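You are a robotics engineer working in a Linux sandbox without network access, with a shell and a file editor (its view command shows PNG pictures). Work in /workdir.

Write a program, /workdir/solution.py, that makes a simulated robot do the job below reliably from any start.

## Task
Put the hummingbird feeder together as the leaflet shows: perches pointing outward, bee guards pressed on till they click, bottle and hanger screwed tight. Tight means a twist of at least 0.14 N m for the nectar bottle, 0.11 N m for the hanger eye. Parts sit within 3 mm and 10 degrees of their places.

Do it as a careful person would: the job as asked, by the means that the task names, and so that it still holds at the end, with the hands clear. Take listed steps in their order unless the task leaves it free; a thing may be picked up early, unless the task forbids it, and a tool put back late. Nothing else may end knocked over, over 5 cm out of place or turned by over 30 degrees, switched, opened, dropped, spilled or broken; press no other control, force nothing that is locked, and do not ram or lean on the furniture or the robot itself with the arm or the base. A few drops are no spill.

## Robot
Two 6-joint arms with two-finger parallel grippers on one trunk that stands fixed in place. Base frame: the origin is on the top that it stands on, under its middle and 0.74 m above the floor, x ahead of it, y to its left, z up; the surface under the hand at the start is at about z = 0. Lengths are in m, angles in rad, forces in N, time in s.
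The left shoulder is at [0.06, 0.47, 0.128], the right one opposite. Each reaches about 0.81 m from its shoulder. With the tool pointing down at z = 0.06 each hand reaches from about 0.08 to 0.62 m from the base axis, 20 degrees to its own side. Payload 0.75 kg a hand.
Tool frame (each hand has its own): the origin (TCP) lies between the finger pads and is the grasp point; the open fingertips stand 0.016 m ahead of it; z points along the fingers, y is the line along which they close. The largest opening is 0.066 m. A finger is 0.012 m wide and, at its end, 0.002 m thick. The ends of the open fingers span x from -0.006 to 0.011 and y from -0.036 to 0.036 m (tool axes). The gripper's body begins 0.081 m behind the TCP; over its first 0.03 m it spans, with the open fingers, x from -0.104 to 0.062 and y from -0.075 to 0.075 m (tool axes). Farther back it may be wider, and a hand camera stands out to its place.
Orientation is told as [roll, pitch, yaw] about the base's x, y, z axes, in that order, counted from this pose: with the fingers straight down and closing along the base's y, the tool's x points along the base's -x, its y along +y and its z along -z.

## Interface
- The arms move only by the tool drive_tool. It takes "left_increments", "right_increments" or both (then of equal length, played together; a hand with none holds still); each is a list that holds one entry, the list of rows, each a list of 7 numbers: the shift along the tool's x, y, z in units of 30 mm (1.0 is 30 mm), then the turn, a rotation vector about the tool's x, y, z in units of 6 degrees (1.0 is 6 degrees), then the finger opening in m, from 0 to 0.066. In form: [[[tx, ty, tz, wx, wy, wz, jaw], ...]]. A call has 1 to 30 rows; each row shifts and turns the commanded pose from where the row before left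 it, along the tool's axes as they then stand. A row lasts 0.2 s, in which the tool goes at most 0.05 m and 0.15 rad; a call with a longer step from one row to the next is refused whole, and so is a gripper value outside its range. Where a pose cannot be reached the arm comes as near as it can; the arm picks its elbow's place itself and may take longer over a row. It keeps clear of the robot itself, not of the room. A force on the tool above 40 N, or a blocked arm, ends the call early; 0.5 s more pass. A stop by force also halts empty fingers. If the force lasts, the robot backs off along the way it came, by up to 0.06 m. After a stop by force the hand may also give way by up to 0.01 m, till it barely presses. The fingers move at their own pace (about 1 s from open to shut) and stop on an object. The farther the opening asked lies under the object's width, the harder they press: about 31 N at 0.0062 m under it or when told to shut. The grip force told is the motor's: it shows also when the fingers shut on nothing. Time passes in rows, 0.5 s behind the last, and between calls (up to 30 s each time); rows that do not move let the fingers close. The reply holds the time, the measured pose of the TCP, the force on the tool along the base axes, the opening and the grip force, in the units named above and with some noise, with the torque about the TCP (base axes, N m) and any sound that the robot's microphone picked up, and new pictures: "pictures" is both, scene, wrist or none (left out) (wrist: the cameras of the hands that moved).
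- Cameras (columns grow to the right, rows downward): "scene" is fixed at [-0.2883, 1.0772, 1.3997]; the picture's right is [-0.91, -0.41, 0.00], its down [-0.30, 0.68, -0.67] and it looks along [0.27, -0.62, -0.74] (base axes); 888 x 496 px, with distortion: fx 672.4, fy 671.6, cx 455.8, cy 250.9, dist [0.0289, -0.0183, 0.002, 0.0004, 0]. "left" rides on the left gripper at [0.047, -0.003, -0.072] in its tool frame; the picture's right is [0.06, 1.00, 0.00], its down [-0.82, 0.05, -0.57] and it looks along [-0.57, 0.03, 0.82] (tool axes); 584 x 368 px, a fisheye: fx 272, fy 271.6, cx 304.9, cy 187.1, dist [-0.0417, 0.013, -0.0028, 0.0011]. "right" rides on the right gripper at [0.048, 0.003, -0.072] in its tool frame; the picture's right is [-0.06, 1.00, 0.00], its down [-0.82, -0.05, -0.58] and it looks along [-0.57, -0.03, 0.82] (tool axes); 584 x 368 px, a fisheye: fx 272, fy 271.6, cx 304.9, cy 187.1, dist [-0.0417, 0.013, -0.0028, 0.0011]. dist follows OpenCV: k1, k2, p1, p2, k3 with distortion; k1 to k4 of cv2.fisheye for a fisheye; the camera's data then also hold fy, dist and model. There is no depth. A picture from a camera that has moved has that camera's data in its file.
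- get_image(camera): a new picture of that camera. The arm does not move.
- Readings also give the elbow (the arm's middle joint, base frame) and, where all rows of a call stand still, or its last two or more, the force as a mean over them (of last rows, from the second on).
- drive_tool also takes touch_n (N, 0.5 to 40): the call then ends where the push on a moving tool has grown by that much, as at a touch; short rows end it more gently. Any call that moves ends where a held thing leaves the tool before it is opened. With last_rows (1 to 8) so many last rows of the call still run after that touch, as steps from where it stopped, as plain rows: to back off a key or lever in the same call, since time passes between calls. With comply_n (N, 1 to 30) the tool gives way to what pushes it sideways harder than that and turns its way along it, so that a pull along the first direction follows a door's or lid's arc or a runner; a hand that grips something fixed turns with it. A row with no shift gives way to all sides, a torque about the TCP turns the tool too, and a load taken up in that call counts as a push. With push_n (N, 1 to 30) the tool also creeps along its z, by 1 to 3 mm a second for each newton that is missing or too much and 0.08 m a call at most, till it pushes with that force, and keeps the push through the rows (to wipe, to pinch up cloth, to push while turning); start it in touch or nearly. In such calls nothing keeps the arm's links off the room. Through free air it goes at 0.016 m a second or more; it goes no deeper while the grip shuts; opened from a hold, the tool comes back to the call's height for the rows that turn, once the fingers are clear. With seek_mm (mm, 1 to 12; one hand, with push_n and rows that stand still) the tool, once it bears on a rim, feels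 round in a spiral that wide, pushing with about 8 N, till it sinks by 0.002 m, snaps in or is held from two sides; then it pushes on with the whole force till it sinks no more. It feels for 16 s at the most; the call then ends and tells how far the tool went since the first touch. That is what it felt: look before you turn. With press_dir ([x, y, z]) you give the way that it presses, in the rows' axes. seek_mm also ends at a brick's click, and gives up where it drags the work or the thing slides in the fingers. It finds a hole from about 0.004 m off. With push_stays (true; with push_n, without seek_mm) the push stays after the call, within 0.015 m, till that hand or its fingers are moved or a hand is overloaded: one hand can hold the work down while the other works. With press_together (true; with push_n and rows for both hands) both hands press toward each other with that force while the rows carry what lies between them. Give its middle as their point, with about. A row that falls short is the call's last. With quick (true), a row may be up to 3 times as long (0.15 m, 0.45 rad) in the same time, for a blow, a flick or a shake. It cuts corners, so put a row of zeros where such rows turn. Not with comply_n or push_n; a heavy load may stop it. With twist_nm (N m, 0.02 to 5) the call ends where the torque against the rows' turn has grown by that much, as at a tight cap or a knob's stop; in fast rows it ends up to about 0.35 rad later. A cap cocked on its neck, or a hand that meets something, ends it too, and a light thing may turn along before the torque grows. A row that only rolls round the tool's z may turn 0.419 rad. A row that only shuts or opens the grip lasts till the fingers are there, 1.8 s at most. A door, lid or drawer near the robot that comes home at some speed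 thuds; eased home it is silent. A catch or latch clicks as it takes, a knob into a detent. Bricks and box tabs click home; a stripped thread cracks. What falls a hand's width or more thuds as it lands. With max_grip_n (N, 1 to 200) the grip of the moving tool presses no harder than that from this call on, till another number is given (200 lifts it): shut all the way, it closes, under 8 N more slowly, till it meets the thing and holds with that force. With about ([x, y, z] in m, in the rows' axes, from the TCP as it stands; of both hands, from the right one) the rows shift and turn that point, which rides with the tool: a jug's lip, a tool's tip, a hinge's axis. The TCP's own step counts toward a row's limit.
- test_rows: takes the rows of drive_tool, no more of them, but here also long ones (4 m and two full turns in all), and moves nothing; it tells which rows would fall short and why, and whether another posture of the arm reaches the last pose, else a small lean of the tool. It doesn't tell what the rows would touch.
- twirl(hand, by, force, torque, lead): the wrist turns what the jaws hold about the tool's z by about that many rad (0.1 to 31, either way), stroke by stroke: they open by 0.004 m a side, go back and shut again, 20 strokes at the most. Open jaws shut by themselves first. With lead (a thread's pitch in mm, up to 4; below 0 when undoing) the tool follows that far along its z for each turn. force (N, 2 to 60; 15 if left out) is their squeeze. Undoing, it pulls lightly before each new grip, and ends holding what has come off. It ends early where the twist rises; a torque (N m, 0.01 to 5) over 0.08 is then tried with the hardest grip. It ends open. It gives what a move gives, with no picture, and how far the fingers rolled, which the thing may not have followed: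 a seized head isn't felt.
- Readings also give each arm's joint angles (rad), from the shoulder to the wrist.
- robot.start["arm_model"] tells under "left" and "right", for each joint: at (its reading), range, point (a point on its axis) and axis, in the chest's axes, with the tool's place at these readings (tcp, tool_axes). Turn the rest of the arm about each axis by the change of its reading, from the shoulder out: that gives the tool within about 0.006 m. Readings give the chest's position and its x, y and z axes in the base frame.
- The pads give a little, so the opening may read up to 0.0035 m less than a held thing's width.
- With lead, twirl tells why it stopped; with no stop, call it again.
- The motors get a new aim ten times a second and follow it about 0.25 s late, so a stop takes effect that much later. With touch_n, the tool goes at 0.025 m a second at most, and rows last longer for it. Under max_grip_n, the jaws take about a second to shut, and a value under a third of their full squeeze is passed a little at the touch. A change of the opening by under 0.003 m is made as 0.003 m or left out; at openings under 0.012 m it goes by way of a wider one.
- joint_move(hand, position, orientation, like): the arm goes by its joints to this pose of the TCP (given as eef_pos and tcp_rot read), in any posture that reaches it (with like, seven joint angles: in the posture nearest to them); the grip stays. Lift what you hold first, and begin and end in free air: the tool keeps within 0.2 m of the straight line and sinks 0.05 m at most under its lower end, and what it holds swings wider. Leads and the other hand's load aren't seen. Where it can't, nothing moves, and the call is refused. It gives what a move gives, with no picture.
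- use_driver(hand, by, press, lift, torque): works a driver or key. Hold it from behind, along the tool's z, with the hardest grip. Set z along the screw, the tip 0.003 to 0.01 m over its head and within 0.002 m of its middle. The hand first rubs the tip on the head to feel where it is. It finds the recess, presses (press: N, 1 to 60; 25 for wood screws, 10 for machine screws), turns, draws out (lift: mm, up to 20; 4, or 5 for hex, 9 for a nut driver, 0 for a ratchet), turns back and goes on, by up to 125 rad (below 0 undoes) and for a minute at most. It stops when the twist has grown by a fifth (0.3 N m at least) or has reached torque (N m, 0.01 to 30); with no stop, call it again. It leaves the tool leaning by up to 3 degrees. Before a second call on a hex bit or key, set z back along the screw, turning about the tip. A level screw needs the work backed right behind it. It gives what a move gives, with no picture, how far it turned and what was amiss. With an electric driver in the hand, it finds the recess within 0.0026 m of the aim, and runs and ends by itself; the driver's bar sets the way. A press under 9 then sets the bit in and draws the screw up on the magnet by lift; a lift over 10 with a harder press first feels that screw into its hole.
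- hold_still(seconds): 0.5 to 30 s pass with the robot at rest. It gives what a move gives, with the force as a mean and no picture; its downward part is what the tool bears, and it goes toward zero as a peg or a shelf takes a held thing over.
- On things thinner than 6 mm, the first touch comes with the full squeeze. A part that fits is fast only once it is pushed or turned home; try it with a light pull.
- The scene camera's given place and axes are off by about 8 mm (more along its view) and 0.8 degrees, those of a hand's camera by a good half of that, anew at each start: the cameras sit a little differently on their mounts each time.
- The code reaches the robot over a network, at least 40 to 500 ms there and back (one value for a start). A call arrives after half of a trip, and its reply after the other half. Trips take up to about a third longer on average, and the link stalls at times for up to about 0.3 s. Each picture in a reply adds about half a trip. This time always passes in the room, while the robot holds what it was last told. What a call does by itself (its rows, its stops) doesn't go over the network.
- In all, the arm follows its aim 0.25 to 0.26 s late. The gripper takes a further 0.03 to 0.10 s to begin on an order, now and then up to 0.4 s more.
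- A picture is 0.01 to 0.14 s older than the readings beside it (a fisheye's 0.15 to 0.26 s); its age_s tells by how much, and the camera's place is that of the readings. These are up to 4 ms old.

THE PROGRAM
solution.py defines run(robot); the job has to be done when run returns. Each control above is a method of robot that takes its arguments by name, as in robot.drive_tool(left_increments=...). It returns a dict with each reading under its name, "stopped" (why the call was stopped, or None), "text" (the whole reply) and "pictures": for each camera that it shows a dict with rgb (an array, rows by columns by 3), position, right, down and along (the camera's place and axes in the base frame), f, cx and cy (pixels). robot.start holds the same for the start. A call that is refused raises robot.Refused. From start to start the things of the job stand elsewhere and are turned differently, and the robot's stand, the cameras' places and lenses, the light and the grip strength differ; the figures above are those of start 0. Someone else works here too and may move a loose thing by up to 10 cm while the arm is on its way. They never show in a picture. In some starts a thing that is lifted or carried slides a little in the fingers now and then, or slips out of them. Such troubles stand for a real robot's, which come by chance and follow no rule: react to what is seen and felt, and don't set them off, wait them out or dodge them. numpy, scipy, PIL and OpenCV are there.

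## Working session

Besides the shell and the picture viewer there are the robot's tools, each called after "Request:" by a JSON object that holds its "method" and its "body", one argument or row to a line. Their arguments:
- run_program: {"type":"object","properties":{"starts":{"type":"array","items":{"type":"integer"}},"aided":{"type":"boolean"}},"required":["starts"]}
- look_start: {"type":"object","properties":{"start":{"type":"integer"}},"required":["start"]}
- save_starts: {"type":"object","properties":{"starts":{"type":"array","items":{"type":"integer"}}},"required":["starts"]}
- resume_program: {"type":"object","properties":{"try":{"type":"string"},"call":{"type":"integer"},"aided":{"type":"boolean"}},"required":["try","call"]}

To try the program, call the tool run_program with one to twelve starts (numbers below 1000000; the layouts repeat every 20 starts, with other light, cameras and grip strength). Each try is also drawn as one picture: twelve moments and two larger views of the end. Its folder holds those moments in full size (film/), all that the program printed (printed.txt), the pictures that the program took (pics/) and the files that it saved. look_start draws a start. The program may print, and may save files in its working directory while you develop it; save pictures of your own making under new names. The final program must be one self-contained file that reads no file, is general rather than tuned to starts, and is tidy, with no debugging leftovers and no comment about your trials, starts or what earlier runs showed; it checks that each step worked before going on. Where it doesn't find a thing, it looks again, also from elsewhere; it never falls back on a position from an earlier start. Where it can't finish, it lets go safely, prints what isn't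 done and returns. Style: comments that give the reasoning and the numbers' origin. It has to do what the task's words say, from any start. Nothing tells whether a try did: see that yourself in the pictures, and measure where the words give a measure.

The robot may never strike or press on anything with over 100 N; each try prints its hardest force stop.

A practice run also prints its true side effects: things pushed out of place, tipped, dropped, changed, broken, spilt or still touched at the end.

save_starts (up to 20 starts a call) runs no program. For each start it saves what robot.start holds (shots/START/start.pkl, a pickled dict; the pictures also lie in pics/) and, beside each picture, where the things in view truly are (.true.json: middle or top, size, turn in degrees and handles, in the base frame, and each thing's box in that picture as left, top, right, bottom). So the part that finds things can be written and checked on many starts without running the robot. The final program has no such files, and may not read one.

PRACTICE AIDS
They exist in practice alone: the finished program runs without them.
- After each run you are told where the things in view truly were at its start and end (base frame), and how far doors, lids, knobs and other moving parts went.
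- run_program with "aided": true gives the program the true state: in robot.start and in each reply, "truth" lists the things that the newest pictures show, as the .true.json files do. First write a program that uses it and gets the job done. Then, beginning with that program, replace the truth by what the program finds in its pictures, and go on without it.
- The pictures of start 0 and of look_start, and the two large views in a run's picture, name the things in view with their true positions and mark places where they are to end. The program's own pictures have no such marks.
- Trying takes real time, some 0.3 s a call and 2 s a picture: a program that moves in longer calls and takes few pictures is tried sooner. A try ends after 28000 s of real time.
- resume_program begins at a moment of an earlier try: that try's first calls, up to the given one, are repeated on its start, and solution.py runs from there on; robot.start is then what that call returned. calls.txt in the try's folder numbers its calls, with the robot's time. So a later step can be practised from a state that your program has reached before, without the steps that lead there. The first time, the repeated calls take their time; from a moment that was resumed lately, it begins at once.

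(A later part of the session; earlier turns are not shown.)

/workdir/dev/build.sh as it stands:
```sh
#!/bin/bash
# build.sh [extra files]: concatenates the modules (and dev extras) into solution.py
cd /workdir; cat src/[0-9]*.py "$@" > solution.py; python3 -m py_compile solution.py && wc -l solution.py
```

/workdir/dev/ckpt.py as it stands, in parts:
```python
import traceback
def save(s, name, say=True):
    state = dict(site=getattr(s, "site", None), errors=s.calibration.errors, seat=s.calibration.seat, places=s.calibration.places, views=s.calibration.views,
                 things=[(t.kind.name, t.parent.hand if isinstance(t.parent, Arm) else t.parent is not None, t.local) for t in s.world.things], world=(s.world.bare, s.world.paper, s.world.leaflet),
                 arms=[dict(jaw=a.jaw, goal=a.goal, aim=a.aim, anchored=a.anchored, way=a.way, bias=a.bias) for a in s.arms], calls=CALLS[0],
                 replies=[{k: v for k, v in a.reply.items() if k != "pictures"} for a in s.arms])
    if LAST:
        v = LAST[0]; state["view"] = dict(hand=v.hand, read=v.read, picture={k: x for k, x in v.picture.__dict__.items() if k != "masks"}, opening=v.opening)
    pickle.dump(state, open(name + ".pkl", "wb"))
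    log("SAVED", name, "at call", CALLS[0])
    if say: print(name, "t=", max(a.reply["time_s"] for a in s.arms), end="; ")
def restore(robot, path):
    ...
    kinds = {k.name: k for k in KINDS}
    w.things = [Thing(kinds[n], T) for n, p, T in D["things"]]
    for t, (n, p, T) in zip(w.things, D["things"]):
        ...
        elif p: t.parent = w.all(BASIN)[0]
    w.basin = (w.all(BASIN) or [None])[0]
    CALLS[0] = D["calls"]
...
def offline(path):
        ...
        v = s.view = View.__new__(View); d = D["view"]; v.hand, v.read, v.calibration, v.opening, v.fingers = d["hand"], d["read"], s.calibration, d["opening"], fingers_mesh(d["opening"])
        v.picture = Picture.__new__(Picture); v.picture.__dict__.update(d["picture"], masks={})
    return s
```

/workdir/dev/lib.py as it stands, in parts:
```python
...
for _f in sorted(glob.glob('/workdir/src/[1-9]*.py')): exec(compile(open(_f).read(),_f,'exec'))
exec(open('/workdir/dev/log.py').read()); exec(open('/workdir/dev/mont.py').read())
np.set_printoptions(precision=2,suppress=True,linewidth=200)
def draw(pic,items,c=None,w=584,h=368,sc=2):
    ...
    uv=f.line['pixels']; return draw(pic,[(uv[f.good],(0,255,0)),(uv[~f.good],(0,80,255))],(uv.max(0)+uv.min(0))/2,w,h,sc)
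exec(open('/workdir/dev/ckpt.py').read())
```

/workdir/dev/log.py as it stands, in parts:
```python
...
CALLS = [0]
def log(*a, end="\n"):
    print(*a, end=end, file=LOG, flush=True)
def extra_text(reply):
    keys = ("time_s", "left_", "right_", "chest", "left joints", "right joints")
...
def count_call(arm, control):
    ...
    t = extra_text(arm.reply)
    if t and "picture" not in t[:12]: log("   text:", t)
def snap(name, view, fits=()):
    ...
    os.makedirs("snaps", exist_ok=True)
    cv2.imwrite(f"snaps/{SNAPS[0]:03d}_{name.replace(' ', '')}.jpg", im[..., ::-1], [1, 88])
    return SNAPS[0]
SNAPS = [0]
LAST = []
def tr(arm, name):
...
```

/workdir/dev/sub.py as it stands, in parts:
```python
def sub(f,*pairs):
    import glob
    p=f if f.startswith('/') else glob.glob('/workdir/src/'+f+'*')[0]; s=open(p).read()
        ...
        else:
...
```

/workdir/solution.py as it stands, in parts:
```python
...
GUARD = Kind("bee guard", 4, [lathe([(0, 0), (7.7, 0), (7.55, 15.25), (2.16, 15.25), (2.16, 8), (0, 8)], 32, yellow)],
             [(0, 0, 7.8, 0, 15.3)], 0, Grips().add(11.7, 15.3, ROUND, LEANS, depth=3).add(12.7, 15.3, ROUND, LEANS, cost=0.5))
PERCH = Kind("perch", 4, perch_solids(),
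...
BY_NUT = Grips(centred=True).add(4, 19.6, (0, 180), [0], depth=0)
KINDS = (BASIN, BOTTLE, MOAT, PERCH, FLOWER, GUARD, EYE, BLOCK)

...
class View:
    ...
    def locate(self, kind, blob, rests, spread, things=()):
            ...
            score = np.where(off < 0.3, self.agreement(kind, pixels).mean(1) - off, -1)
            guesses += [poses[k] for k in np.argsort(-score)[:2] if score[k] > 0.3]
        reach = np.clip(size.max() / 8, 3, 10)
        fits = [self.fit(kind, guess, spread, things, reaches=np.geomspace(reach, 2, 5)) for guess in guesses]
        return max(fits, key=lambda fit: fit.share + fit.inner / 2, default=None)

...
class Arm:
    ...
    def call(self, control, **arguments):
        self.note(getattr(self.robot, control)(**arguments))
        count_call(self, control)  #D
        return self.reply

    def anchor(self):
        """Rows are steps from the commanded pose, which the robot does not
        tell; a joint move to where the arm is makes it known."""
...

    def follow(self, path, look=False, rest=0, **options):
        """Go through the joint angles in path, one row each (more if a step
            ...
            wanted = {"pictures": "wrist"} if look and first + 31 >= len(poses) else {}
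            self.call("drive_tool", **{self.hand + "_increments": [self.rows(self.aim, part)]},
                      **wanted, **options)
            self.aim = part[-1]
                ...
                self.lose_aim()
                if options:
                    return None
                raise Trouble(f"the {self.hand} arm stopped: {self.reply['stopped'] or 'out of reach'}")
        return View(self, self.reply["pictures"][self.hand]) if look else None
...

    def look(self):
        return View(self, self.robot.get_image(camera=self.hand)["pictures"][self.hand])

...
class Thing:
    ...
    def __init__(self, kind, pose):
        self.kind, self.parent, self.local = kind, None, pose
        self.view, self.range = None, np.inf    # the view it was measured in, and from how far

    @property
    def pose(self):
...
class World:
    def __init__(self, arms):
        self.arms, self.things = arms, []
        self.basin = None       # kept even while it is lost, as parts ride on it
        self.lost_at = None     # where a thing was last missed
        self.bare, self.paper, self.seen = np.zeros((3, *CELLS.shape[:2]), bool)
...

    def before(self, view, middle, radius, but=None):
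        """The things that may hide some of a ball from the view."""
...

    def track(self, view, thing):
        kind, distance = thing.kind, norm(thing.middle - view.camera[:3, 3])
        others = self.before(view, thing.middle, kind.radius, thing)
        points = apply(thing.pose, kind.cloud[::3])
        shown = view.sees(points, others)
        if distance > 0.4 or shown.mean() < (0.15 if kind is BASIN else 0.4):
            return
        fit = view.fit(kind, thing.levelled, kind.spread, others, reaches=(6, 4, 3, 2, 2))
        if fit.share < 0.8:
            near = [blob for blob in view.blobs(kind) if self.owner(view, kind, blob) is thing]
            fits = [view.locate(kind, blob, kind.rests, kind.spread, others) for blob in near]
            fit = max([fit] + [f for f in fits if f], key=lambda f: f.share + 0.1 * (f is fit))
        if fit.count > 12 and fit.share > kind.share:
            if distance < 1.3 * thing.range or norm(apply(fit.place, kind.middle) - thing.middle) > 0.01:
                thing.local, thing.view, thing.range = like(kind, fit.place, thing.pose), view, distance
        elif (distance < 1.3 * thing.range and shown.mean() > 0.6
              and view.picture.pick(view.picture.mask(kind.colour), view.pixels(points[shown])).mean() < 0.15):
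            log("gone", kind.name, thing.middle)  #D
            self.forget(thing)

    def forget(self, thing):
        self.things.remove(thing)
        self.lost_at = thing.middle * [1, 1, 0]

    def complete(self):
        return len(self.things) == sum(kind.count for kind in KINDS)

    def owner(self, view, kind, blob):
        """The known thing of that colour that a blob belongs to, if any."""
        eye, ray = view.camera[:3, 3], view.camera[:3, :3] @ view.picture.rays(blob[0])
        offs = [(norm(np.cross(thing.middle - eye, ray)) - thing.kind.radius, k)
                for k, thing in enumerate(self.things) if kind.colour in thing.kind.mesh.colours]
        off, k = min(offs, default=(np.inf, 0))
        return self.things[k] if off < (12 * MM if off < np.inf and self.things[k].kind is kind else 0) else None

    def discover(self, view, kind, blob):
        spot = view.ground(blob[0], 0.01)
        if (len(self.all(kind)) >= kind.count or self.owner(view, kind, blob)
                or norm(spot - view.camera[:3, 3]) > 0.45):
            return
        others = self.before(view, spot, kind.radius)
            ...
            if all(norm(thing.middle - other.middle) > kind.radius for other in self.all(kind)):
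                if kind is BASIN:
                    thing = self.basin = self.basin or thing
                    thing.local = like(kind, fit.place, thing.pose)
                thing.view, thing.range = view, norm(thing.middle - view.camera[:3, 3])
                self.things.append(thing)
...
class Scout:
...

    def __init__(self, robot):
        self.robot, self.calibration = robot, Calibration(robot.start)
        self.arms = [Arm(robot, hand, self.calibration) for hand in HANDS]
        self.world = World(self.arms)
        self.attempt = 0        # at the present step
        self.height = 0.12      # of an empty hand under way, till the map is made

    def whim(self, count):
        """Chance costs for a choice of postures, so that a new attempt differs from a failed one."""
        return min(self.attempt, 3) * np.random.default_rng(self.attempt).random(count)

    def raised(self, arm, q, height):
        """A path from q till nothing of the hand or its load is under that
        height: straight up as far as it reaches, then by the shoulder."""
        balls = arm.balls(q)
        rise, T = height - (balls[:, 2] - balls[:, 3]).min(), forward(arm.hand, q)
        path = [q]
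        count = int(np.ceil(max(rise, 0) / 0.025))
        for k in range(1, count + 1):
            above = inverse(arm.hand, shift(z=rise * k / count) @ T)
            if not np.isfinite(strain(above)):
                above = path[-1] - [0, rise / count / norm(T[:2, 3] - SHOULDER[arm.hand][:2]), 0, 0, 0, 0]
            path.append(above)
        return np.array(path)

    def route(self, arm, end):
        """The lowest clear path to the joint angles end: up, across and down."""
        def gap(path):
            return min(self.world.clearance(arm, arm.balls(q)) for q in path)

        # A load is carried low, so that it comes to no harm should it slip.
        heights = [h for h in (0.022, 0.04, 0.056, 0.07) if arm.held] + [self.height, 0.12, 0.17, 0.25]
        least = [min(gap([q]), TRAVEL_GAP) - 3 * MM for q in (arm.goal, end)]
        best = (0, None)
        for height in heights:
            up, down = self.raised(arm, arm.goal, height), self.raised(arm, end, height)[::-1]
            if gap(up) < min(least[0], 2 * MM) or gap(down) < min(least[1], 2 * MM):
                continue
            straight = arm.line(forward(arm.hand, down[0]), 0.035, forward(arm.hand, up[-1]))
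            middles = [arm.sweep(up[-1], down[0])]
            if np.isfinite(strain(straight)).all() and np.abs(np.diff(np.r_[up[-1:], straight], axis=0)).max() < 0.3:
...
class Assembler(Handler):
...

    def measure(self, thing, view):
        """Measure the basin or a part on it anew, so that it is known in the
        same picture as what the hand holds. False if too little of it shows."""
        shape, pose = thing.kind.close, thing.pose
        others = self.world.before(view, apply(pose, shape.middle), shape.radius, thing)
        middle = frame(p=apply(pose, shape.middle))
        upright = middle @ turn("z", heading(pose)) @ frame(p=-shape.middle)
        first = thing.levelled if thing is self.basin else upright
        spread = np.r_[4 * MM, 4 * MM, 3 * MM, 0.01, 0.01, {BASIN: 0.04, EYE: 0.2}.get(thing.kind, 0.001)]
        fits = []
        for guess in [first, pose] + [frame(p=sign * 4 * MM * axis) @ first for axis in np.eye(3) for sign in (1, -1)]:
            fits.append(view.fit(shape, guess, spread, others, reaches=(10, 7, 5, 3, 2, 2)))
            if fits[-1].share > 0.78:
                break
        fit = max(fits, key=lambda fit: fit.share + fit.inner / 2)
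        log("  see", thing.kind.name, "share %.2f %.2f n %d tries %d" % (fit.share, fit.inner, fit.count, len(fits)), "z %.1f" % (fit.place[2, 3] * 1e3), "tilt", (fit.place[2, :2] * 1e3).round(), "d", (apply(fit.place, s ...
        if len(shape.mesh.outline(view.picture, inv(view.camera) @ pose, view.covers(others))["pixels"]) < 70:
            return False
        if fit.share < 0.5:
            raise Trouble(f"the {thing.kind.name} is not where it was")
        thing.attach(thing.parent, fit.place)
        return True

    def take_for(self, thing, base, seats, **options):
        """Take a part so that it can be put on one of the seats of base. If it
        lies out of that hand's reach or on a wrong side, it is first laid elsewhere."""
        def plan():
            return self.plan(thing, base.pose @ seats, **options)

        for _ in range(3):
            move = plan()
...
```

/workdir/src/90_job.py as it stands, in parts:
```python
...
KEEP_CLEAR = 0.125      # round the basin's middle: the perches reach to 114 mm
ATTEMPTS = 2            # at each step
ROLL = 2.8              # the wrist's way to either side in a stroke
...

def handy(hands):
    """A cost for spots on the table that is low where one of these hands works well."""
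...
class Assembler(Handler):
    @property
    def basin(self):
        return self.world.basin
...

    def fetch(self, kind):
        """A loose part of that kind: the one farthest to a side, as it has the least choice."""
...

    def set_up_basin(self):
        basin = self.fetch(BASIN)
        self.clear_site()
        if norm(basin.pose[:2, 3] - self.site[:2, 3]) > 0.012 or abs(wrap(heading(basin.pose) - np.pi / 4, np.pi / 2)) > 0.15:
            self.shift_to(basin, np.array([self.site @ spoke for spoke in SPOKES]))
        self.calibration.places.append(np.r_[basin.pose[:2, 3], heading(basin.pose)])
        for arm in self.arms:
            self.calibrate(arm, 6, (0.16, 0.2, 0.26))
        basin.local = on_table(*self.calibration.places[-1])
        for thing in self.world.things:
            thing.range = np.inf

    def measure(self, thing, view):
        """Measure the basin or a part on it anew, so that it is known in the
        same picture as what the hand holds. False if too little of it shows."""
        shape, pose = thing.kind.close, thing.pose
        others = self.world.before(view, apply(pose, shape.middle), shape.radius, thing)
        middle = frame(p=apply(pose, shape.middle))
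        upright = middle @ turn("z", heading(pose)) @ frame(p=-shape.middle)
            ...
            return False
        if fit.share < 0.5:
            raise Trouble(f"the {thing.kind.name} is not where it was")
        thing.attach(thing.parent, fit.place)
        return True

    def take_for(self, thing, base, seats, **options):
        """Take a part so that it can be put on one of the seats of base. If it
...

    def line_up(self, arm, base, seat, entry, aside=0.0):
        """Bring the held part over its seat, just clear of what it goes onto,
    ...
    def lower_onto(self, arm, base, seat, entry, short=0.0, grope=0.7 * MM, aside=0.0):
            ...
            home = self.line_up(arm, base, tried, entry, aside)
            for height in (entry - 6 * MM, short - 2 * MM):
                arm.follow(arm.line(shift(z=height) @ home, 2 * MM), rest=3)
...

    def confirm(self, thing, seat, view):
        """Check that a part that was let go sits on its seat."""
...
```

```bash
cd /workdir && cat > /tmp/e.py <<'EOF'
exec(open('/workdir/dev/sub.py').read())
sub('60', '''        self.note(getattr(self.robot, control)(**arguments))
''', '''        try:
            self.note(getattr(self.robot, control)(**arguments))
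        except self.robot.Refused as refusal:
            self.lose_aim()
            raise Trouble(f"the {self.hand} arm refused a move: {refusal}") from refusal
''',
'''    def follow(self, path, look=False, rest=0, **options):''', '''    def follow(self, path, look=False, rest=0):''',
'''            self.call("drive_tool", **{self.hand + "_increments": [self.rows(self.aim, part)]},
                      **wanted, **options)''', '''            self.call("drive_tool", **{self.hand + "_increments": [self.rows(self.aim, part)]}, **wanted)''',
'''                if options:
                    return None
''', '',
('''
    def look(self):''', None), '')
sub('65',
'''        self.view, self.range = None, np.inf    # the view it was measured in, and from how far
''', '''        self.view, self.range = None, np.inf    # the view it was measured in, and from how far
        self.fast = False                       # pressed or screwed home
''',
'''        self.basin = None       # kept even while it is lost, as parts ride on it
''', '''        self.basin = None
''',
'''    def before(self, view''', '''    def mounted(self, kind):
        return [thing for thing in self.all(kind) if isinstance(thing.parent, Thing)]

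    def before(self, view''',
('''    def track(self, view, thing):''', '''    def complete(self):'''), '''    def track(self, view, thing):
        kind, distance = thing.kind, norm(thing.middle - view.camera[:3, 3])
        others = self.before(view, thing.middle, kind.radius, thing)
        if distance > 0.4 or view.sees(apply(thing.pose, kind.cloud[::3]), others).mean() < (0.15 if kind is BASIN else 0.4):
            return
        fit = view.fit(kind, thing.levelled, kind.spread, others, reaches=(6, 4, 3, 2, 2))
        if fit.share < 0.8:
            fits = self.seek_basin(view) if kind is BASIN else [
                view.locate(kind, blob, kind.rests, kind.spread, others)
                for blob in view.blobs(kind) if self.owner(view, kind, blob) is thing]
            fit = max([fit] + [f for f in fits if f and f.count > 0.5 * fit.count], key=lambda f: f.share + 0.1 * (f is fit))
        if fit.count > (50 if kind is BASIN else 12) and fit.share > kind.share:
            if distance < 1.3 * thing.range or norm(apply(fit.place, kind.middle) - thing.middle) > 0.01:
                thing.local, thing.view, thing.range = like(kind, fit.place, thing.pose), view, distance
        elif distance < 1.3 * thing.range and self.absent(view, thing):
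            log("gone", kind.name, thing.middle)  #D
            self.forget(thing)

    def absent(self, view, thing):
        """Whether a thing's place is in plain view, and without its colour."""
        kind = thing.kind
        points = apply(thing.pose, kind.cloud[kind.cloud_solid == 0])
        shown = view.sees(points, self.before(view, thing.middle, kind.radius, thing))
        return shown.mean() > 0.6 and view.picture.pick(view.picture.mask(kind.colour), view.pixels(points[shown])).mean() < 0.15

    def seek_basin(self, view):
        """Fits of the basin, with all that it carries, where the table looks reddest."""
        basin, before, fits = self.basin, self.basin.local, []
        pixels = view.pixels(CELLS + [0, 0, 0.022])
        redness = uniform_filter(1.0 * (view.picture.pick(view.picture.mask(red), pixels) & view.picture.inside(pixels)), 11)
        reddest = CELLS[redness > redness.max() - 0.04].mean(0)
        for spot, yaw in itertools.product((before[:3, 3], reddest), range(-40, 50, 10)):
            if norm(spot - before[:3, 3]) < 0.16:
                basin.local = on_table(*spot[:2], heading(before) + yaw * DEG)
                others = self.before(view, basin.middle, BASIN.radius, basin)
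                fits.append(view.fit(BASIN, basin.local, BASIN.spread, others, reaches=(12, 8, 5, 3, 2, 2)))
        basin.local = before
        return fits

    def forget(self, thing):
        """Take a thing off the map. The basin cannot get far, and stays on it."""
        self.lost_at = thing.middle * [1, 1, 0]
        if thing is self.basin:
            thing.attach(None, thing.levelled)
            thing.range = np.inf
        elif thing in self.things:
            self.things.remove(thing)
            for rider in [other for other in self.things if other.parent is thing]:
                self.forget(rider)

''',
'''                if kind is BASIN:
                    thing = self.basin = self.basin or thing
                    thing.local = like(kind, fit.place, thing.pose)
''', '''                self.basin = thing if kind is BASIN else self.basin
''')
sub('40', '''             [(0, 0, 7.8, 0, 15.3)], 0, Grips().add(11.7, 15.3, ROUND, LEANS, depth=3).add(12.7, 15.3, ROUND, LEANS, cost=0.5))''',
'''             [(0, 0, 7.8, 0, 15.3)], 0, Grips().add(11.7, 15.3, ROUND, LEANS, depth=3).add(12.7, 15.3, ROUND, LEANS, cost=0.5),
             [np.eye(4), lying(7.7, 90)])''')
sub('90', ('''ATTEMPTS = 2''', '''def handy(hands)'''), '''ATTEMPTS = 7            # at each step
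ROLL = 2.8              # the wrist's way to either side in a stroke
BOSS_TOP = 24.3 * MM    # on the moat

# loose and home: the part's height on its base before and after screwing;
# tight: the twist that the task asks for.
Thread = collections.namedtuple("Thread", "grips loose home pitch tight")
THREADS = {BOTTLE: Thread(BY_CAP, 40 * MM, 32 * MM, 3.7 * MM, 0.14),
           EYE: Thread(BY_NUT, BOSS_TOP + 6.6 * MM, BOSS_TOP, 1 * MM, 0.11)}


def on_spokes(radius, height, yaws):
    return np.array([spoke @ shift(radius, 0, height) @ turn("z", yaw * DEG) for spoke in SPOKES for yaw in yaws])


def on_axis(height):
    return np.array([shift(z=height) @ turn("z", yaw * DEG) for yaw in ROUND])


# What each part goes onto and its poses there, in the order of the leaflet.
SEATS = {FLOWER: (BASIN, on_spokes(PORT, 28 * MM, range(0, 360, 20))),
         GUARD: (BASIN, on_spokes(PORT, 33 * MM, ROUND)),
         PERCH: (BASIN, on_spokes(PEG, 4.5 * MM, [0])),
         BOTTLE: (BASIN, on_axis(THREADS[BOTTLE].loose)),
         MOAT: (BOTTLE, on_axis(CAP_TOP)),
         EYE: (MOAT, on_axis(THREADS[EYE].loose))}


''',
('''    @property
    def basin(self):''', '''    def fetch(self, kind):'''), '''    def __init__(self, robot):
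        super().__init__(robot)
        self.surveyed = self.inspected = False
        self.running = {kind: [] for kind in THREADS}   # the twists read while a thread ran free

    @property
    def basin(self):
        return self.world.basin

    def next_step(self):
        """The first step of the leaflet that is not done, going by the map."""
        if not self.surveyed:
            return self.start
        if self.site is None or (norm(self.basin.pose[:2, 3] - self.site[:2, 3]) > 0.025 and not self.world.mounted(BOTTLE)):
            return self.set_up_basin
        for kind, add, fasten in ((FLOWER, self.add_flower, None), (GUARD, self.add_guard, self.press_guard),
                                  (PERCH, self.add_perch, None), (BOTTLE, self.add_bottle, self.tighten_bottle),
                                  (MOAT, self.add_moat, None), (EYE, self.add_eye, self.tighten_eye)):
            if fasten and not all(thing.fast for thing in self.world.mounted(kind)):
                return fasten
            if len(self.world.mounted(kind)) < kind.count:
                return add
        return None if self.inspected else self.inspect

    def undone(self):
        return [f"{kind.count - done} {kind.name}" for kind in SEATS
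                for done in [sum(thing.fast or kind not in (GUARD, *THREADS) for thing in self.world.mounted(kind))]
                if done < kind.count]

    def work(self):
        """Do step after step, putting things in order again after each failed attempt."""
        for _ in range(70):
            try:
                if self.attempt:
                    self.recover()
                step = self.next_step()
                if step is None:
                    return
                log("STEP", step.__name__, now(self))  #D
                step()
                self.attempt = 0
                save(self, "s%03d_%s" % (CALLS[0], step.__name__), False)  #D
            except Exception as trouble:
                log("TROUBLE", trouble if isinstance(trouble, Trouble) else traceback.format_exc(), now(self)); print("T%d:" % now(self), repr(trouble)[8:70], end="; "); save(self, "t%03d" % CALLS[0], False)  #D
                self.attempt += 1
                if self.attempt == ATTEMPTS:
                    raise

    def start(self):
        self.survey()
        if self.basin is None:
            raise Trouble("the basin is not to be found")
        self.surveyed = True

    def empty_hands(self):
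        for arm in self.arms:
            if arm.push:
                arm.bear_down(0)
            if arm.held and not arm.gripping:
                self.world.forget(arm.held)
                arm.held = None
            if arm.held:
                self.put_down(arm, self.nearest_rest(arm, arm.held))
            elif arm.reply[arm.hand + "_grip_force"] > 3:
                arm.set_jaw(arm.opening + 0.02)

    def recover(self):
        """Empty the hands, and find what has gone from its place on the map."""
        self.empty_hands()
        if self.surveyed:
            if self.world.lost_at is not None and not self.world.complete():
                self.glance(self.world.lost_at)
            self.review()
            if not self.world.complete():
                self.search(self.world.complete, self.world.lost_at)

    def glance(self, point, distance=0.22, arms=None):
        view = self.look_at(point, distance, arms)
        if view:
            self.world.update(view)
        return view

    def review(self, both=False):
        """Look the feeder over: where it stands, and what is on its seats."""
        for arm in sorted(self.arms, key=lambda arm: norm(arm.pose[:3, 3] - self.basin.middle)):
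            self.basin.range = np.inf
            view = self.glance(self.basin.middle + [0, 0, 0.05 * len(self.world.mounted(BOTTLE))], arms=[arm])
            log("review", arm.hand, view and self.basin.view is view, self.basin.pose[:3, 3] * 1e3, view and snap("review", view))  #D
            if view and self.basin.view is view:
                for kind in SEATS:
                    self.check_seats(view, kind)
                if self.world.complete() and not both:
                    return

    def check_seats(self, view, kind):
        for thing in self.world.mounted(kind):
            if self.world.absent(view, thing):
                log("  off its seat", kind.name)  #D
                self.world.forget(thing)
        base, seats = self.vacant(kind)
        for seat in seats:
            # A part that has gone missing may have fallen right into place.
            spin = heading(seat) - np.arctan2(seat[1, 3], seat[0, 3])
            if len(self.world.all(kind)) < kind.count and abs(wrap(spin)) <= kind.period / 2 + 1e-6 and any(
                    np.allclose(seat, free) for free in self.vacant(kind)[1]):
                thing = Thing(kind, seat)
                thing.parent = base
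                if self.seated(view, thing, 0.7):
                    self.world.things.append(thing)

    def inspect(self):
        self.review(both=True)
        self.inspected = True

''',
('''    def set_up_basin(self):''', '''    def measure(self'''), '''    def set_up_basin(self):
        basin = self.basin
        try:
            self.choose_site()
            self.clear_site()
            if norm(basin.pose[:2, 3] - self.site[:2, 3]) > 0.012 or abs(wrap(heading(basin.pose) - np.pi / 4, np.pi / 2)) > 0.15:
                self.shift_to(basin, np.array([self.site @ spoke for spoke in SPOKES]))
            if not self.world.mounted(FLOWER):
                self.calibration.places.append(np.r_[basin.pose[:2, 3], heading(basin.pose)])
                for arm in self.arms:
                    self.calibrate(arm, 6, (0.16, 0.2, 0.26))
                basin.local = on_table(*self.calibration.places[-1])
            self.ready = True
        finally:
            for thing in self.world.things:
                thing.range = np.inf

''',
'''        if fit.share < 0.5:
            raise Trouble(f"the {thing.kind.name} is not where it was")
''', '''        if fit.share < 0.5:
            self.world.forget(thing)
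            raise Trouble(f"the {thing.kind.name} is not where it was")
''',
('''    def take_for(self''', '''    def line_up(self'''), '''    def take_for(self, kind, **options):
        """Take a part so that it can be put on a vacant seat. If it lies out of
        that hand's reach or on a wrong side, it is first laid elsewhere."""
        def plan():
            return self.plan(thing, base.pose @ seats, **options)

        thing, (base, seats) = self.fetch(kind), self.vacant(kind)
        for _ in range(3):
            move = plan()
            if move and move.cost < 10:
                break
            points = (base.pose @ seats)[:, :2, 3]
            hand = min(HANDS, key=lambda hand: norm(points - SHOULDER[hand][:2]).min() + 0.02 * (hand == "left"))
            self.lay_aside(thing, sorted(kind.rests, key=lambda rest: -rest[2, 2] * (kind is not BOTTLE)), handy([hand]))
        move = self.take(thing, plan)
        return move.arm, base, seats[move.goal]

''',
'''            for height in (entry - 6 * MM, short - 2 * MM):''', '''            for height in sorted({max(entry - 6 * MM, short - 2 * MM), short - 2 * MM}, reverse=True):''',
('''    def confirm(self''', None), '''    def seated(self, view, thing, share=0.5):
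        """Whether a picture shows a part on the seat where the map has it."""
        kind = thing.kind
        others = self.world.before(view, thing.middle, kind.radius, thing)
        fit = view.fit(kind.close, thing.pose, np.r_[2 * MM, 2 * MM, 3 * MM, 0.1, 0.1, 0.2], others)
        off = inv(thing.pose) @ fit.place
        miss = apply(off, kind.close.middle) - kind.close.middle
        log("  seated", kind.name, "share %.2f %.2f n %d" % (fit.share, fit.inner, fit.count), miss * 1e3, np.degrees(untwist(off)[3:]).round(1), snap("seated", view, [fit]))  #D
        # A thread may be partly screwed down; a guard stands proud till it is pressed.
        low, high = {GUARD: (-3, 6), BOTTLE: (-11, 3), EYE: (-10, 3), MOAT: (-4, 4)}.get(kind, (-3, 3))
        return (fit.share > share and fit.count > 14 and norm(miss[:2]) < 3 * MM
                and low * MM < miss[2] < high * MM and off[2, 2] > np.cos(12 * DEG))

    def leave(self, arm, base, seat, rise=HOVER):
        """Let go of a part, and check that it sits on its seat."""
        thing = arm.held
        view = self.let_go(arm, base, rise)
        thing.local = seat @ turn("z", heading(inv(seat) @ thing.local) * (thing.kind is not PERCH))
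        self.measure(self.basin, view)
        if not self.seated(view, thing):
            self.world.forget(thing)
            raise Trouble(f"the {thing.kind.name} is not on its seat")

    def vacant(self, kind):
        """What a part of that kind goes onto, and the seats there that have none yet."""
        base_kind, seats = SEATS[kind]
        bases = [self.basin] if base_kind is BASIN else self.world.mounted(base_kind)
        taken = [thing.local[:3, 3] for thing in self.world.mounted(kind)]
        return (bases[0] if bases else None,
                np.array([seat for seat in seats if bases and all(norm(seat[:3, 3] - point) > 0.02 for point in taken)]))

    def add_flower(self):
        arm, base, seat = self.take_for(FLOWER)
        self.lower_onto(arm, base, seat, PORT_TOP - seat[2, 3])
        self.leave(arm, base, seat)

    def add_guard(self):
        arm, base, seat = self.take_for(GUARD)
        self.lower_onto(arm, base, seat, PORT_TOP - seat[2, 3], short=1.5 * MM)
        arm.held.fast = self.press_home(arm)
        self.leave(arm, base, seat)

    def press_guard(self):
        """Press a guard that has not been heard to click with the shut fingertips."""
        guard = next(thing for thing in self.world.mounted(GUARD) if not thing.fast)
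        tools, options = guard.pose @ ON_TOP.tool, []
        for arm in self.arms:
            q, cost = self.effort(arm, tools, HOVER)
            options += [(cost[k] + self.whim(len(q))[k], arm, tools[k]) for k in np.nonzero(np.isfinite(cost))[0]
                        if self.world.clearance(arm, arm_balls(arm.hand, q[k], finger_balls(8 * MM)), [guard], alone=True) > 0]
        if not options:
            raise Trouble("no way to press a bee guard")
        _, arm, tool = min(options, key=lambda option: option[0])
        tool = inv(guard.pose) @ tool
        self.park(self.other(arm))
        arm.jaw = 0.04
        self.measure(self.basin, self.travel(arm, shift(z=0.03) @ guard.pose @ tool, look=True))
        arm.set_jaw(5 * MM)
        arm.settle(shift(z=7 * MM) @ guard.pose @ tool)
        arm.follow(arm.line(guard.pose @ tool, 2 * MM), rest=2)
        # One that has borne the whole push and is down on its flower had clicked before.
        guard.fast = self.press_home(arm) or (inv(guard.pose @ tool) @ arm.pose)[2, 3] > -1.5 * MM
        arm.move([0, 0, 0.03])
        if not guard.fast:
            raise Trouble("a bee guard does not click")

    def add_perch(self):
        self.site = self.basin.levelled
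        self.clear_site()
        arm, base, seat = self.take_for(PERCH)
        self.lower_onto(arm, base, seat, PEG_TOP - seat[2, 3])
        self.leave(arm, base, seat)

    def add_bottle(self):
        """Stand the bottle on the start of the collar's thread."""
        # The hand that holds the bottle cannot see the collar, so it looks before.
        view = self.look_at(self.basin.middle, 0.18, self.arms[1:])
        if not (view and self.measure(self.basin, view)):
            raise Trouble("the collar is not to be seen")
        arm, base, seat = self.take_for(BOTTLE)
        self.lower_onto(arm, base, seat, COLLAR_TOP - seat[2, 3], grope=2.8 * MM)
        self.let_go(arm, base)

    def add_moat(self):
        arm, base, seat = self.take_for(MOAT, lift=STUD_TOP - CAP_TOP + 0.02)
        self.lower_onto(arm, base, seat, STUD_TOP - CAP_TOP, aside=0.028)
        self.leave(arm, base, seat, rise=0.03)

    def add_eye(self):
        arm, base, _ = self.take_for(EYE, grips=BY_NUT, lift=0.02)
        eye, seats = arm.held, SEATS[EYE][1]
        seat = seats[self.wound_back(arm, base.pose @ seats @ inv(eye.local))]
        self.lower_onto(arm, base, seat, STUD_TOP - CAP_TOP - seat[2, 3], grope=1.5 * MM)
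        # The eye would not stand on the stud by itself, so it is started before it is let go.
        eye.attach(base, eye.pose)
        arm.held = None
        self.stroke(arm, eye)

    def wound_back(self, arm, tools):
        """Which of the tool poses leaves the wrist the longest way clockwise."""
        roll = SIDE[arm.hand] * inverse(arm.hand, tools)[:, 5]
        if np.isnan(roll).all():
            raise Trouble(f"the {arm.hand} arm cannot reach the top of the feeder")
        return np.argmin(np.where(roll > -ROLL, roll, np.inf))

    def keep_on_axis(self, thing):
        """The feeder creeps along with a part that is screwed onto it."""
        off = (thing.pose - self.basin.pose)[:3, 3] * [1, 1, 0]
        pose, self.basin.local = thing.pose, frame(p=off) @ self.basin.levelled
        thing.attach(thing.parent, pose)

    def regrip(self, arm, thing):
        """Open, go back and take a part that stands on its thread anew."""
        def tool():
            tools = on_table(*thing.pose[:2, 3], heading(thing.pose)) @ shift(z=thing.pose[2, 3]) @ grips.tool
            return tools[self.wound_back(arm, tools)]

        grips = THREADS[thing.kind].grips
        arm.jaw = min(grips.width[0] + 0.028, WIDEST)
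        if norm((inv(thing.pose @ grips.tool[0]) @ arm.pose)[:3, 3]) > 0.012:
            self.park(self.other(arm))
            self.measure(thing, self.travel(arm, shift(z=0.04) @ tool(), look=True))
        path = arm.sweep(arm.goal, inverse(arm.hand, shift(z=10 * MM) @ tool()))
        self.measure(thing, arm.follow(np.r_[path, arm.approach(shift(z=5 * MM) @ tool(), 5 * MM)[2:]], look=True))
        arm.settle(tool(), np.zeros(3), 0.8 * MM, tries=3)
        arm.set_jaw(grips.width[0] - SQUEEZE)
        log("  regrip", arm.opening, arm.reply[arm.hand + "_grip_force"], (inv(arm.pose) @ thing.pose)[:3, 3] * 1e3)  #D
        if not arm.gripping or abs(arm.opening + 1.5 * MM - grips.width[0]) > 4 * MM:
            arm.set_jaw(WIDEST)
            raise Trouble(f"the grip on the {thing.kind.name} failed")

    def stroke(self, arm, thing):
        """Turn the gripped part clockwise as far as the wrist goes or till it is
        home, and let go. Returns the twist that it took over that of running free,
        which leaves out the wrist's own friction."""
        def room():
            return ROLL - SIDE[arm.hand] * arm.goal[5]

        thread, running = THREADS[thing.kind], self.running[thing.kind]
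        grasp, rises, reached = inv(arm.pose) @ thing.pose, [], 0.0
        while room() > 0.04 and len(rises) < 12 and reached < 2.2 * thread.tight:
            # The push holds the basin on the table: it slips at about 0.02 N m per N.
            if arm.push != (18 if rises else 14):
                arm.bear_down(18 if rises else 14, rest=2)
            angle = min(room(), 0.07 if rises else 0.63)
            sunk = min(arm.pose[2, 3] - arm.target[2, 3], 0) - thread.pitch * angle / (4 * np.pi)
            arm.follow(arm.line(shift(z=sunk) @ arm.target @ turn("z", angle)), rest=2)
            felt = arm.reply[arm.hand + "_wrist_torque"][2]
            rise = felt - np.median(running or [felt])
            log("    roll %.2f z %.1f tq %.2f fz %.0f w %.1f" % (arm.goal[5], arm.pose[2, 3] * 1e3, felt, arm.reply[arm.hand + "_wrist_force"][2], arm.opening * 1e3), tr(arm, thing.kind.name), tr(arm, "basin"))  #D
            # A single reading scatters by 0.03 N m, so three are taken together.
            if rise > 0.1 or reached > 0.08 or len(rises) in (1, 2):
                rises.append(rise)
                reached = max(reached, np.mean(rises[-3:]) * (len(rises) > 2))
            else:
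                running.append(felt)
                rises = []
        arm.follow([np.r_[arm.goal[:5], arm.q[5]]])
        arm.bear_down(0)
        thing.attach(thing.parent, arm.pose @ grasp)
        self.keep_on_axis(thing)
        arm.set_jaw(arm.opening + 0.028)
        return reached

    def tighten(self, thing):
        """Screw a part down, stroke by stroke, till it is tight and at home."""
        thread = THREADS[thing.kind]
        arm = min(self.arms, key=lambda arm: norm(thing.pose[:2, 3] - SHOULDER[arm.hand][:2]) + 0.05 * (arm.hand == "left"))
        for _ in range(int(2 * (thread.loose - thread.home) / thread.pitch) + 5):
            self.regrip(arm, thing)
            reached = self.stroke(arm, thing)
            log("  reached %.2f" % reached)  #D
            if reached > 1.5 * thread.tight:
                break
        else:
            raise Trouble(f"the {thing.kind.name} does not come tight")
        view = arm.move([0, 0, 0.03], look=True)
        self.measure(thing, view)
        self.keep_on_axis(thing)
        log("  tight at", thing.local[:3, 3] * 1e3)  #D
        if thing.local[2, 3] > (thread.home + thread.loose) / 2:
            raise Trouble(f"the {thing.kind.name} is stuck on its thread")
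        thing.fast, thing.local = True, shift(z=thread.home) @ turn("z", heading(thing.local))

    def tighten_bottle(self):
        self.tighten(self.world.mounted(BOTTLE)[0])

    def tighten_eye(self):
        self.tighten(self.world.mounted(EYE)[0])

    def withdraw(self):
        """Leave nothing in the hands, and take them away from the work."""
        for self.attempt in range(3):
            try:
                self.empty_hands()
                for arm in self.arms:
                    self.park(arm)
                return
            except Trouble as trouble:
                print("While withdrawing:", trouble)


def run(robot):
    assembler = Assembler(robot)
    try:
        assembler.work()
    except Exception as trouble:
        print("Giving up:", trouble)
    assembler.withdraw()
    undone = assembler.undone()
    print("Not put on or not fast: " + ", ".join(undone) if undone else "The feeder is together.")
''')
sub('90', '''        try:
            self.choose_site()
            self.clear_site()
            if norm(basin.pose[:2, 3] - self.site[:2, 3]) > 0.012 or abs(wrap(heading(basin.pose) - np.pi / 4, np.pi / 2)) > 0.15:
                self.shift_to(basin, np.array([self.site @ spoke for spoke in SPOKES]))
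            if not self.world.mounted(FLOWER):
                self.calibration.places.append(np.r_[basin.pose[:2, 3], heading(basin.pose)])
                for arm in self.arms:
                    self.calibrate(arm, 6, (0.16, 0.2, 0.26))
                basin.local = on_table(*self.calibration.places[-1])
            self.ready = True
        finally:
            for thing in self.world.things:
                thing.range = np.inf
''', '''        self.choose_site()
        self.clear_site()
        if norm(basin.pose[:2, 3] - self.site[:2, 3]) > 0.012 or abs(wrap(heading(basin.pose) - np.pi / 4, np.pi / 2)) > 0.15:
            self.shift_to(basin, np.array([self.site @ spoke for spoke in SPOKES]))
        if not self.ready:
            # Closer views at the site make the calibration best where it matters.
            self.calibration.places.append(np.r_[basin.pose[:2, 3], heading(basin.pose)])
            for arm in self.arms:
                self.calibrate(arm, 6, (0.16, 0.2, 0.26))
            basin.local, self.ready = on_table(*self.calibration.places[-1]), True
            for thing in self.world.things:
                thing.range = np.inf
''',
'self.surveyed = self.inspected = False', 'self.site = None\n        self.surveyed = self.ready = self.inspected = False',
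'if self.site is None or (', 'if not self.ready or (')
sub('40', '''KINDS = (BASIN''', '''ON_TOP = Grips().add(15.25, 0, ROUND, [0], depth=0)        # the fingertips on a guard
KINDS = (BASIN''')
sub('/workdir/dev/log.py', 'def extra_text', 'def now(s): return max(a.reply["time_s"] for a in s.arms)\ndef extra_text',
'    if t and "picture" not in t[:12]: log("   text:", t)', '    if t and "picture" not in t[:12]: log("   text:", now_of(arm), t)',
'SNAPS = [0]', 'SNAPS = [0]\ndef now_of(arm): return arm.reply["time_s"]')
sub('/workdir/dev/ckpt.py', ('def save(', '    if LAST:'), '''def save(s, name, say=True):
    T = s.world.things
    state = dict(site=getattr(s, "site", None), errors=s.calibration.errors, seat=s.calibration.seat, places=s.calibration.places, views=s.calibration.views,
                 things=[(t.kind.name, t.parent.hand if isinstance(t.parent, Arm) else (T.index(t.parent) if t.parent in T else None), t.local, t.fast) for t in T], world=(s.world.bare, s.world.paper, s.world.leaflet),
                 arms=[dict(jaw=a.jaw, goal=a.goal, aim=a.aim, anchored=a.anchored, way=a.way, bias=a.bias, push=a.push) for a in s.arms], calls=CALLS[0],
                 flags=dict(surveyed=s.surveyed, ready=s.ready, inspected=s.inspected, attempt=s.attempt + name.startswith("t"), height=s.height), lost=s.world.lost_at,
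                 running={k.name: v for k, v in s.running.items()},
                 replies=[{k: v for k, v in a.reply.items() if k != "pictures"} for a in s.arms])
''',
'if k != "masks"}, opening', 'if k != "masks"} | dict(rgb=v.picture.rgb.astype(np.float16)), opening',
'log("SAVED", name, "at call", CALLS[0])', 'log("SAVED", name, now(s))',
('    w.things = [Thing', '    w.basin ='), '''    w.things = [Thing(kinds[t[0]], t[2]) for t in D["things"]]
    for t, (n, p, T, *fast) in zip(w.things, D["things"]):
        t.fast = fast[0] if fast else True
        if p in HANDS: t.parent = s.arms[HANDS.index(p)]; t.parent.held = t
        elif p is True: t.parent = w.all(BASIN)[0]
        elif p is not None and p is not False: t.parent = w.things[p]
    if "flags" not in D:
        for t in w.things: t.fast = t.parent is not None
    s.__dict__.update(D.get("flags", dict(surveyed=True, ready=True, inspected=False))); w.lost_at = D.get("lost")
    s.running = {k: D.get("running", {}).get(k.name, []) for k in THREADS}
''',
'v.picture.__dict__.update(d["picture"], masks={})', 'v.picture.__dict__.update(d["picture"], masks={}); v.picture.rgb = v.picture.rgb.astype(np.float32)')
EOF
python3 /tmp/e.py && dev/build.sh dev/log.py dev/ckpt.py && grep -n "press_home" -A12 src/90_job.py | sed -n 1,16p; python3 -m pyflakes solution.py 2>&1 | head; cat dev/lib.py
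```

```text
2189 solution.py
285:    def press_home(self, arm):
286-        """Bear down ever harder, short of the 40 N that stop the arm, till it snaps."""
287-        for push in (6, 11, 16, 21, 25, 29, 33):
288-            arm.bear_down(push)
289-            log("  press", push, (arm.pose[:3, 3] - arm.target[:3, 3]) * 1e3, arm.reply[arm.hand + "_wrist_force"])  #D
290-            snapped = "snap" in arm.reply["text"] or "click" in arm.reply["text"]
291-            if snapped:
292-                break
293-        arm.bear_down(0)
294-        return snapped
295-
296-    def seated(self, view, thing, share=0.5):
297-        """Whether a picture shows a part on the seat where the map has it."""
--
335:        arm.held.fast = self.press_home(arm)
336-        self.leave(arm, base, seat)
python3.13: No module named pyflakes
import glob,pickle,sys,os,time
for _f in sorted(glob.glob('/workdir/src/[1-9]*.py')): exec(compile(open(_f).read(),_f,'exec'))
exec(open('/workdir/dev/log.py').read()); exec(open('/workdir/dev/mont.py').read())
np.set_printoptions(precision=2,suppress=True,linewidth=200)
def draw(pic,items,c=None,w=584,h=368,sc=2):
    c=(292,184) if c is None else c
    M=np.array([[-sc,0,w*sc/2+sc*c[0]],[0,-sc,h*sc/2+sc*c[1]]],float)
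    im=cv2.warpAffine(pic.rgb.clip(0,255).astype(np.uint8),M,(int(w*sc),int(h*sc)),flags=cv2.INTER_CUBIC)
    for uv,col in items:
        for p in uv@M[:,:2].T+M[:,2]: cv2.circle(im,(int(p[0]*16),int(p[1]*16)),11,col,-1,cv2.LINE_AA,4)
    return im
def drawfit(pic,f,w=200,h=160,sc=2):
    uv=f.line['pixels']; return draw(pic,[(uv[f.good],(0,255,0)),(uv[~f.good],(0,80,255))],(uv.max(0)+uv.min(0))/2,w,h,sc)
exec(open('/workdir/dev/ckpt.py').read())
```

```bash
cd /workdir && cat > /tmp/e.py <<'EOF'
exec(open('/workdir/dev/sub.py').read())
sub('90', ('''    def measure(self''', '''    def take_for(self'''), '''    def measure(self, thing, view):
        """Measure the basin or a part on it anew, so that it is known in the
        same picture as what the hand holds. False if too little of it shows."""
        shape, pose = thing.kind.close, thing.pose
        others = self.world.before(view, apply(pose, shape.middle), shape.radius, thing)
        if len(shape.mesh.outline(view.picture, inv(view.camera) @ pose, view.covers(others))["pixels"]) < 70:
            return False
        middle = frame(p=apply(pose, shape.middle))
        upright = middle @ turn("z", heading(pose)) @ frame(p=-shape.middle)
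        first = thing.levelled if thing is self.basin else upright
        spread = np.r_[4 * MM, 4 * MM, 3 * MM, 0.01, 0.01, {BASIN: 0.04, EYE: 0.2}.get(thing.kind, 0.001)]
        fits = []
        for guess in [first, pose] + [frame(p=sign * 4 * MM * axis) @ first for axis in np.eye(3) for sign in (1, -1)]:
            fits.append(view.fit(shape, guess, spread, others, reaches=(10, 7, 5, 3, 2, 2)))
            if fits[-1].share > 0.78:
                break
        if thing is self.basin and max(fit.share for fit in fits) < 0.65:
            fits += self.world.seek_basin(view)
        most = max(fit.count for fit in fits)
        fit = max(fits, key=lambda fit: fit.share + fit.inner / 2 - (fit.count < most / 2))
        log("  see", thing.kind.name, "share %.2f %.2f n %d tries %d" % (fit.share, fit.inner, fit.count, len(fits)), "z %.1f" % (fit.place[2, 3] * 1e3), "tilt", (fit.place[2, :2] * 1e3).round(), "d", (apply(fit.place, shape.middle) - middle[:3, 3]).round(4) * 1e3, snap("see", view, [fit]))  #D
        if fit.share < 0.5:
            self.world.forget(thing)
            raise Trouble(f"the {thing.kind.name} is not where it was")
        thing.attach(thing.parent, fit.place)
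        if norm((thing.pose - pose)[:2, 3]) > 0.025:
            raise Trouble(f"the {thing.kind.name} has been moved")
        return True

''')
sub('55', '''            guesses += [poses[k] for k in np.argsort(-score)[:2] if score[k] > 0.3]
''', '''            guesses += [(poses[k], 0.1 * (rest is rests[0])) for k in np.argsort(-score)[:2] if score[k] > 0.3]
''', '''        fits = [self.fit(kind, guess, spread, things, reaches=np.geomspace(reach, 2, 5)) for guess in guesses]
        return max(fits, key=lambda fit: fit.share + fit.inner / 2, default=None)''',
'''        fits = {self.fit(kind, guess, spread, things, reaches=np.geomspace(reach, 2, 5)): usual for guess, usual in guesses}
        return max(fits, key=lambda fit: fit.share + fit.inner / 2 + fits[fit], default=None)''')
sub('/workdir/dev/log.py', '''    cv2.imwrite(f"snaps''', '''    if view.picture.rgb is not None: cv2.imwrite(f"snaps''')
EOF
python3 /tmp/e.py && dev/build.sh dev/log.py dev/ckpt.py && cat > dev/check.py <<'EOF'
import ast,builtins,sys,symtable
src=open(sys.argv[1] if len(sys.argv)>1 else '/workdir/solution.py').read(); t=ast.parse(src)
top=symtable.symtable(src,'s','exec'); defined={s.get_name() for s in top.get_symbols() if s.is_assigned() or s.is_imported() or s.is_namespace()}|set(dir(builtins))
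used=set()
def walk(tb):
    for s in tb.get_symbols():
        if s.is_referenced() and s.is_global():
            used.add(s.get_name())
            if s.get_name() not in defined: print('undefined',s.get_name(),'in',tb.get_name())
        if tb.get_type()=='function' and s.is_local() and s.is_assigned() and not s.is_referenced() and s.get_name()!='_' and not any(s.get_name() in c.get_identifiers() for c in tb.get_children()): print('unused local',s.get_name(),tb.get_name())
    for c in tb.get_children(): walk(c)
walk(top)
print('unused globals',sorted(defined-used-set(dir(builtins))))
st={n.attr for n in ast.walk(t) if isinstance(n,ast.Attribute) and isinstance(n.ctx,ast.Store)}|{n.name for n in ast.walk(t) if isinstance(n,ast.FunctionDef)}|{x.id for c in ast.walk(t) if isinstance(c,ast.ClassDef) for b in c.body if isinstance(b,ast.Assign) for x in b.targets}
ld={n.attr for n in ast.walk(t) if isinstance(n,ast.Attribute) and isinstance(n.ctx,ast.Load)}
import numpy as np
known=set(dir(np))|set(dir(np.ndarray))|set(dir(list))|set(dir(dict))|set(dir(str))|set(dir(set))
print('unknown attrs',sorted(ld-st-known))
meth={n.name for c in ast.walk(t) if isinstance(c,ast.ClassDef) for n in c.body if isinstance(n,ast.FunctionDef)}
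print('unused methods',sorted(meth-ld))
EOF
python3 dev/check.py; cat > /tmp/t.py <<'EOF'
exec(open('/workdir/dev/lib.py').read())
s=offline('/workdir/runs/018_start1/add_moat.pkl')
print([(t.kind.name,t.parent is not None) for t in s.world.things][-6:], s.next_step(), s.undone())
v=s.view; b=s.basin; true=b.local.copy()
for d in ([0,0,0],[.04,-.05,.4]):
    b.local=frame(p=[d[0],d[1],0])@true@turn('z',d[2]); t=time.time(); f=max(s.world.seek_basin(v),key=lambda f:f.count); print(time.time()-t,f.share,f.count,(f.place-true)[:3,3]*1e3,heading(inv(true)@f.place))
b.local=true
for k in SEATS: s.check_seats(v,k)
print(len(s.world.things))
for k in (FLOWER,GUARD,PERCH):
    for t in s.world.mounted(k):
        s.world.things.remove(t); s.check_seats(v,k); print(k.name,len(s.world.things))
        if len(s.world.things)<17: s.world.things.append(t)
EOF
cd /workdir && python3 /tmp/t.py 2>&1 | grep -v seated | tail -30
```

```text
2194 solution.py
unused local side joint_axes
unused local points __init__
unused local ring flower_solids
unused local to_camera covers
unused local labels blobs
unused local reach locate
unused local way before
unused local eye owner
unused local ray owner
unused local spot calibrate
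unused local attempt calibrate
unused local centred lay_aside
unused local spots nearest_rest
unused local taken vacant
unused local q press_guard
unused local kinds restore
unused local n restore
unused local T restore
unused globals ['offline', 'run', 'steel', 'time']
unknown attrs ['BORDER_REPLICATE', 'CC_STAT_WIDTH', 'GaussianBlur', 'INTER_CUBIC', 'LINE_AA', 'MORPH_OPEN', 'Refused', '__dict__', 'arm', 'as_euler', 'as_matrix', 'as_rotvec', 'at', 'choice', 'circle', 'connectedComponentsWithStats', 'default_rng', 'format_exc', 'from_euler', 'from_matrix', 'from_rotvec', 'getcwd', 'grip', 'imwrite', 'makedirs', 'morphologyEx', 'namedtuple', 'pitch', 'product', 'remap', 'svd', 'tight', 'warpAffine']
unused methods []
[('bee guard', True), ('hanger eye', False), ('drying block', False), ('bee guard', True), ('bee guard', True), ('perch', True)] <bound method Assembler.add_eye of <__main__.Assembler object at 0x7f3e6151c830>> ['1 hanger eye']
2.8491501808166504 0.9871794871794872 77 [ 0.08 -0.01 -0.26] -0.005207376832766085
2.7047908306121826 0.6283185840707964 71 [ 0.05  0.02 -0.14] -9.611100121424028e-06
  off its seat bee guard
16
flower 16
flower 16
flower 16
flower 16
bee guard 17
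bee guard 16
bee guard 16
perch 16
perch 17
perch 17
perch 16
```

```bash
cd /workdir && cat > /tmp/t.py <<'EOF'
exec(open('/workdir/dev/lib.py').read())
s=offline('/workdir/runs/018_start1/add_moat.pkl')
v=s.view; items=[]
for k in (FLOWER,GUARD,PERCH):
    for t in s.world.mounted(k):
        pts=apply(t.pose,k.cloud[k.cloud_solid==0]); oth=s.world.before(v,t.middle,k.radius,t); sh=v.sees(pts,oth)
        f=v.fit(k,t.pose,np.r_[2*MM,2*MM,3*MM,.1,.1,.2],oth)
        print(k.name,'%.2f %.2f'%(sh.mean(),v.picture.pick(v.picture.mask(k.colour),v.pixels(pts[sh])).mean() if sh.any() else 0),'%.2f'%f.share,f.count,v.pixels(t.middle))
        if k is GUARD: items.append((v.pixels(pts[sh][::5]),(0,0,255)))
cv2.imwrite('/workdir/pics/a.png',draw(v.picture,items,sc=1.5)[...,::-1])
EOF
python3 /tmp/t.py 2>&1 | tail -30
```

```text
flower 0.53 0.76 1.00 27 [343.03  73.21]
flower 0.74 0.76 1.00 48 [299.34  21.6 ]
flower 0.47 0.66 0.92 23 [246.41  65.53]
flower 0.00 0.00 0.00 0 [290.72 112.53]
bee guard 0.86 0.11 1.00 10 [344.19  74.7 ]
bee guard 0.88 0.31 1.00 21 [299.27  21.54]
bee guard 0.81 0.52 1.00 10 [244.87  66.82]
bee guard 0.00 0.00 0.00 0 [290.44 115.03]
perch 0.00 0.00 0.00 0 [304.14 -20.15]
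perch 0.83 0.97 0.86 51 [382.14  75.95]
perch 0.80 0.90 0.93 52 [208.33  62.05]
perch 0.00 0.00 0.00 0 [288.34 143.74]
```

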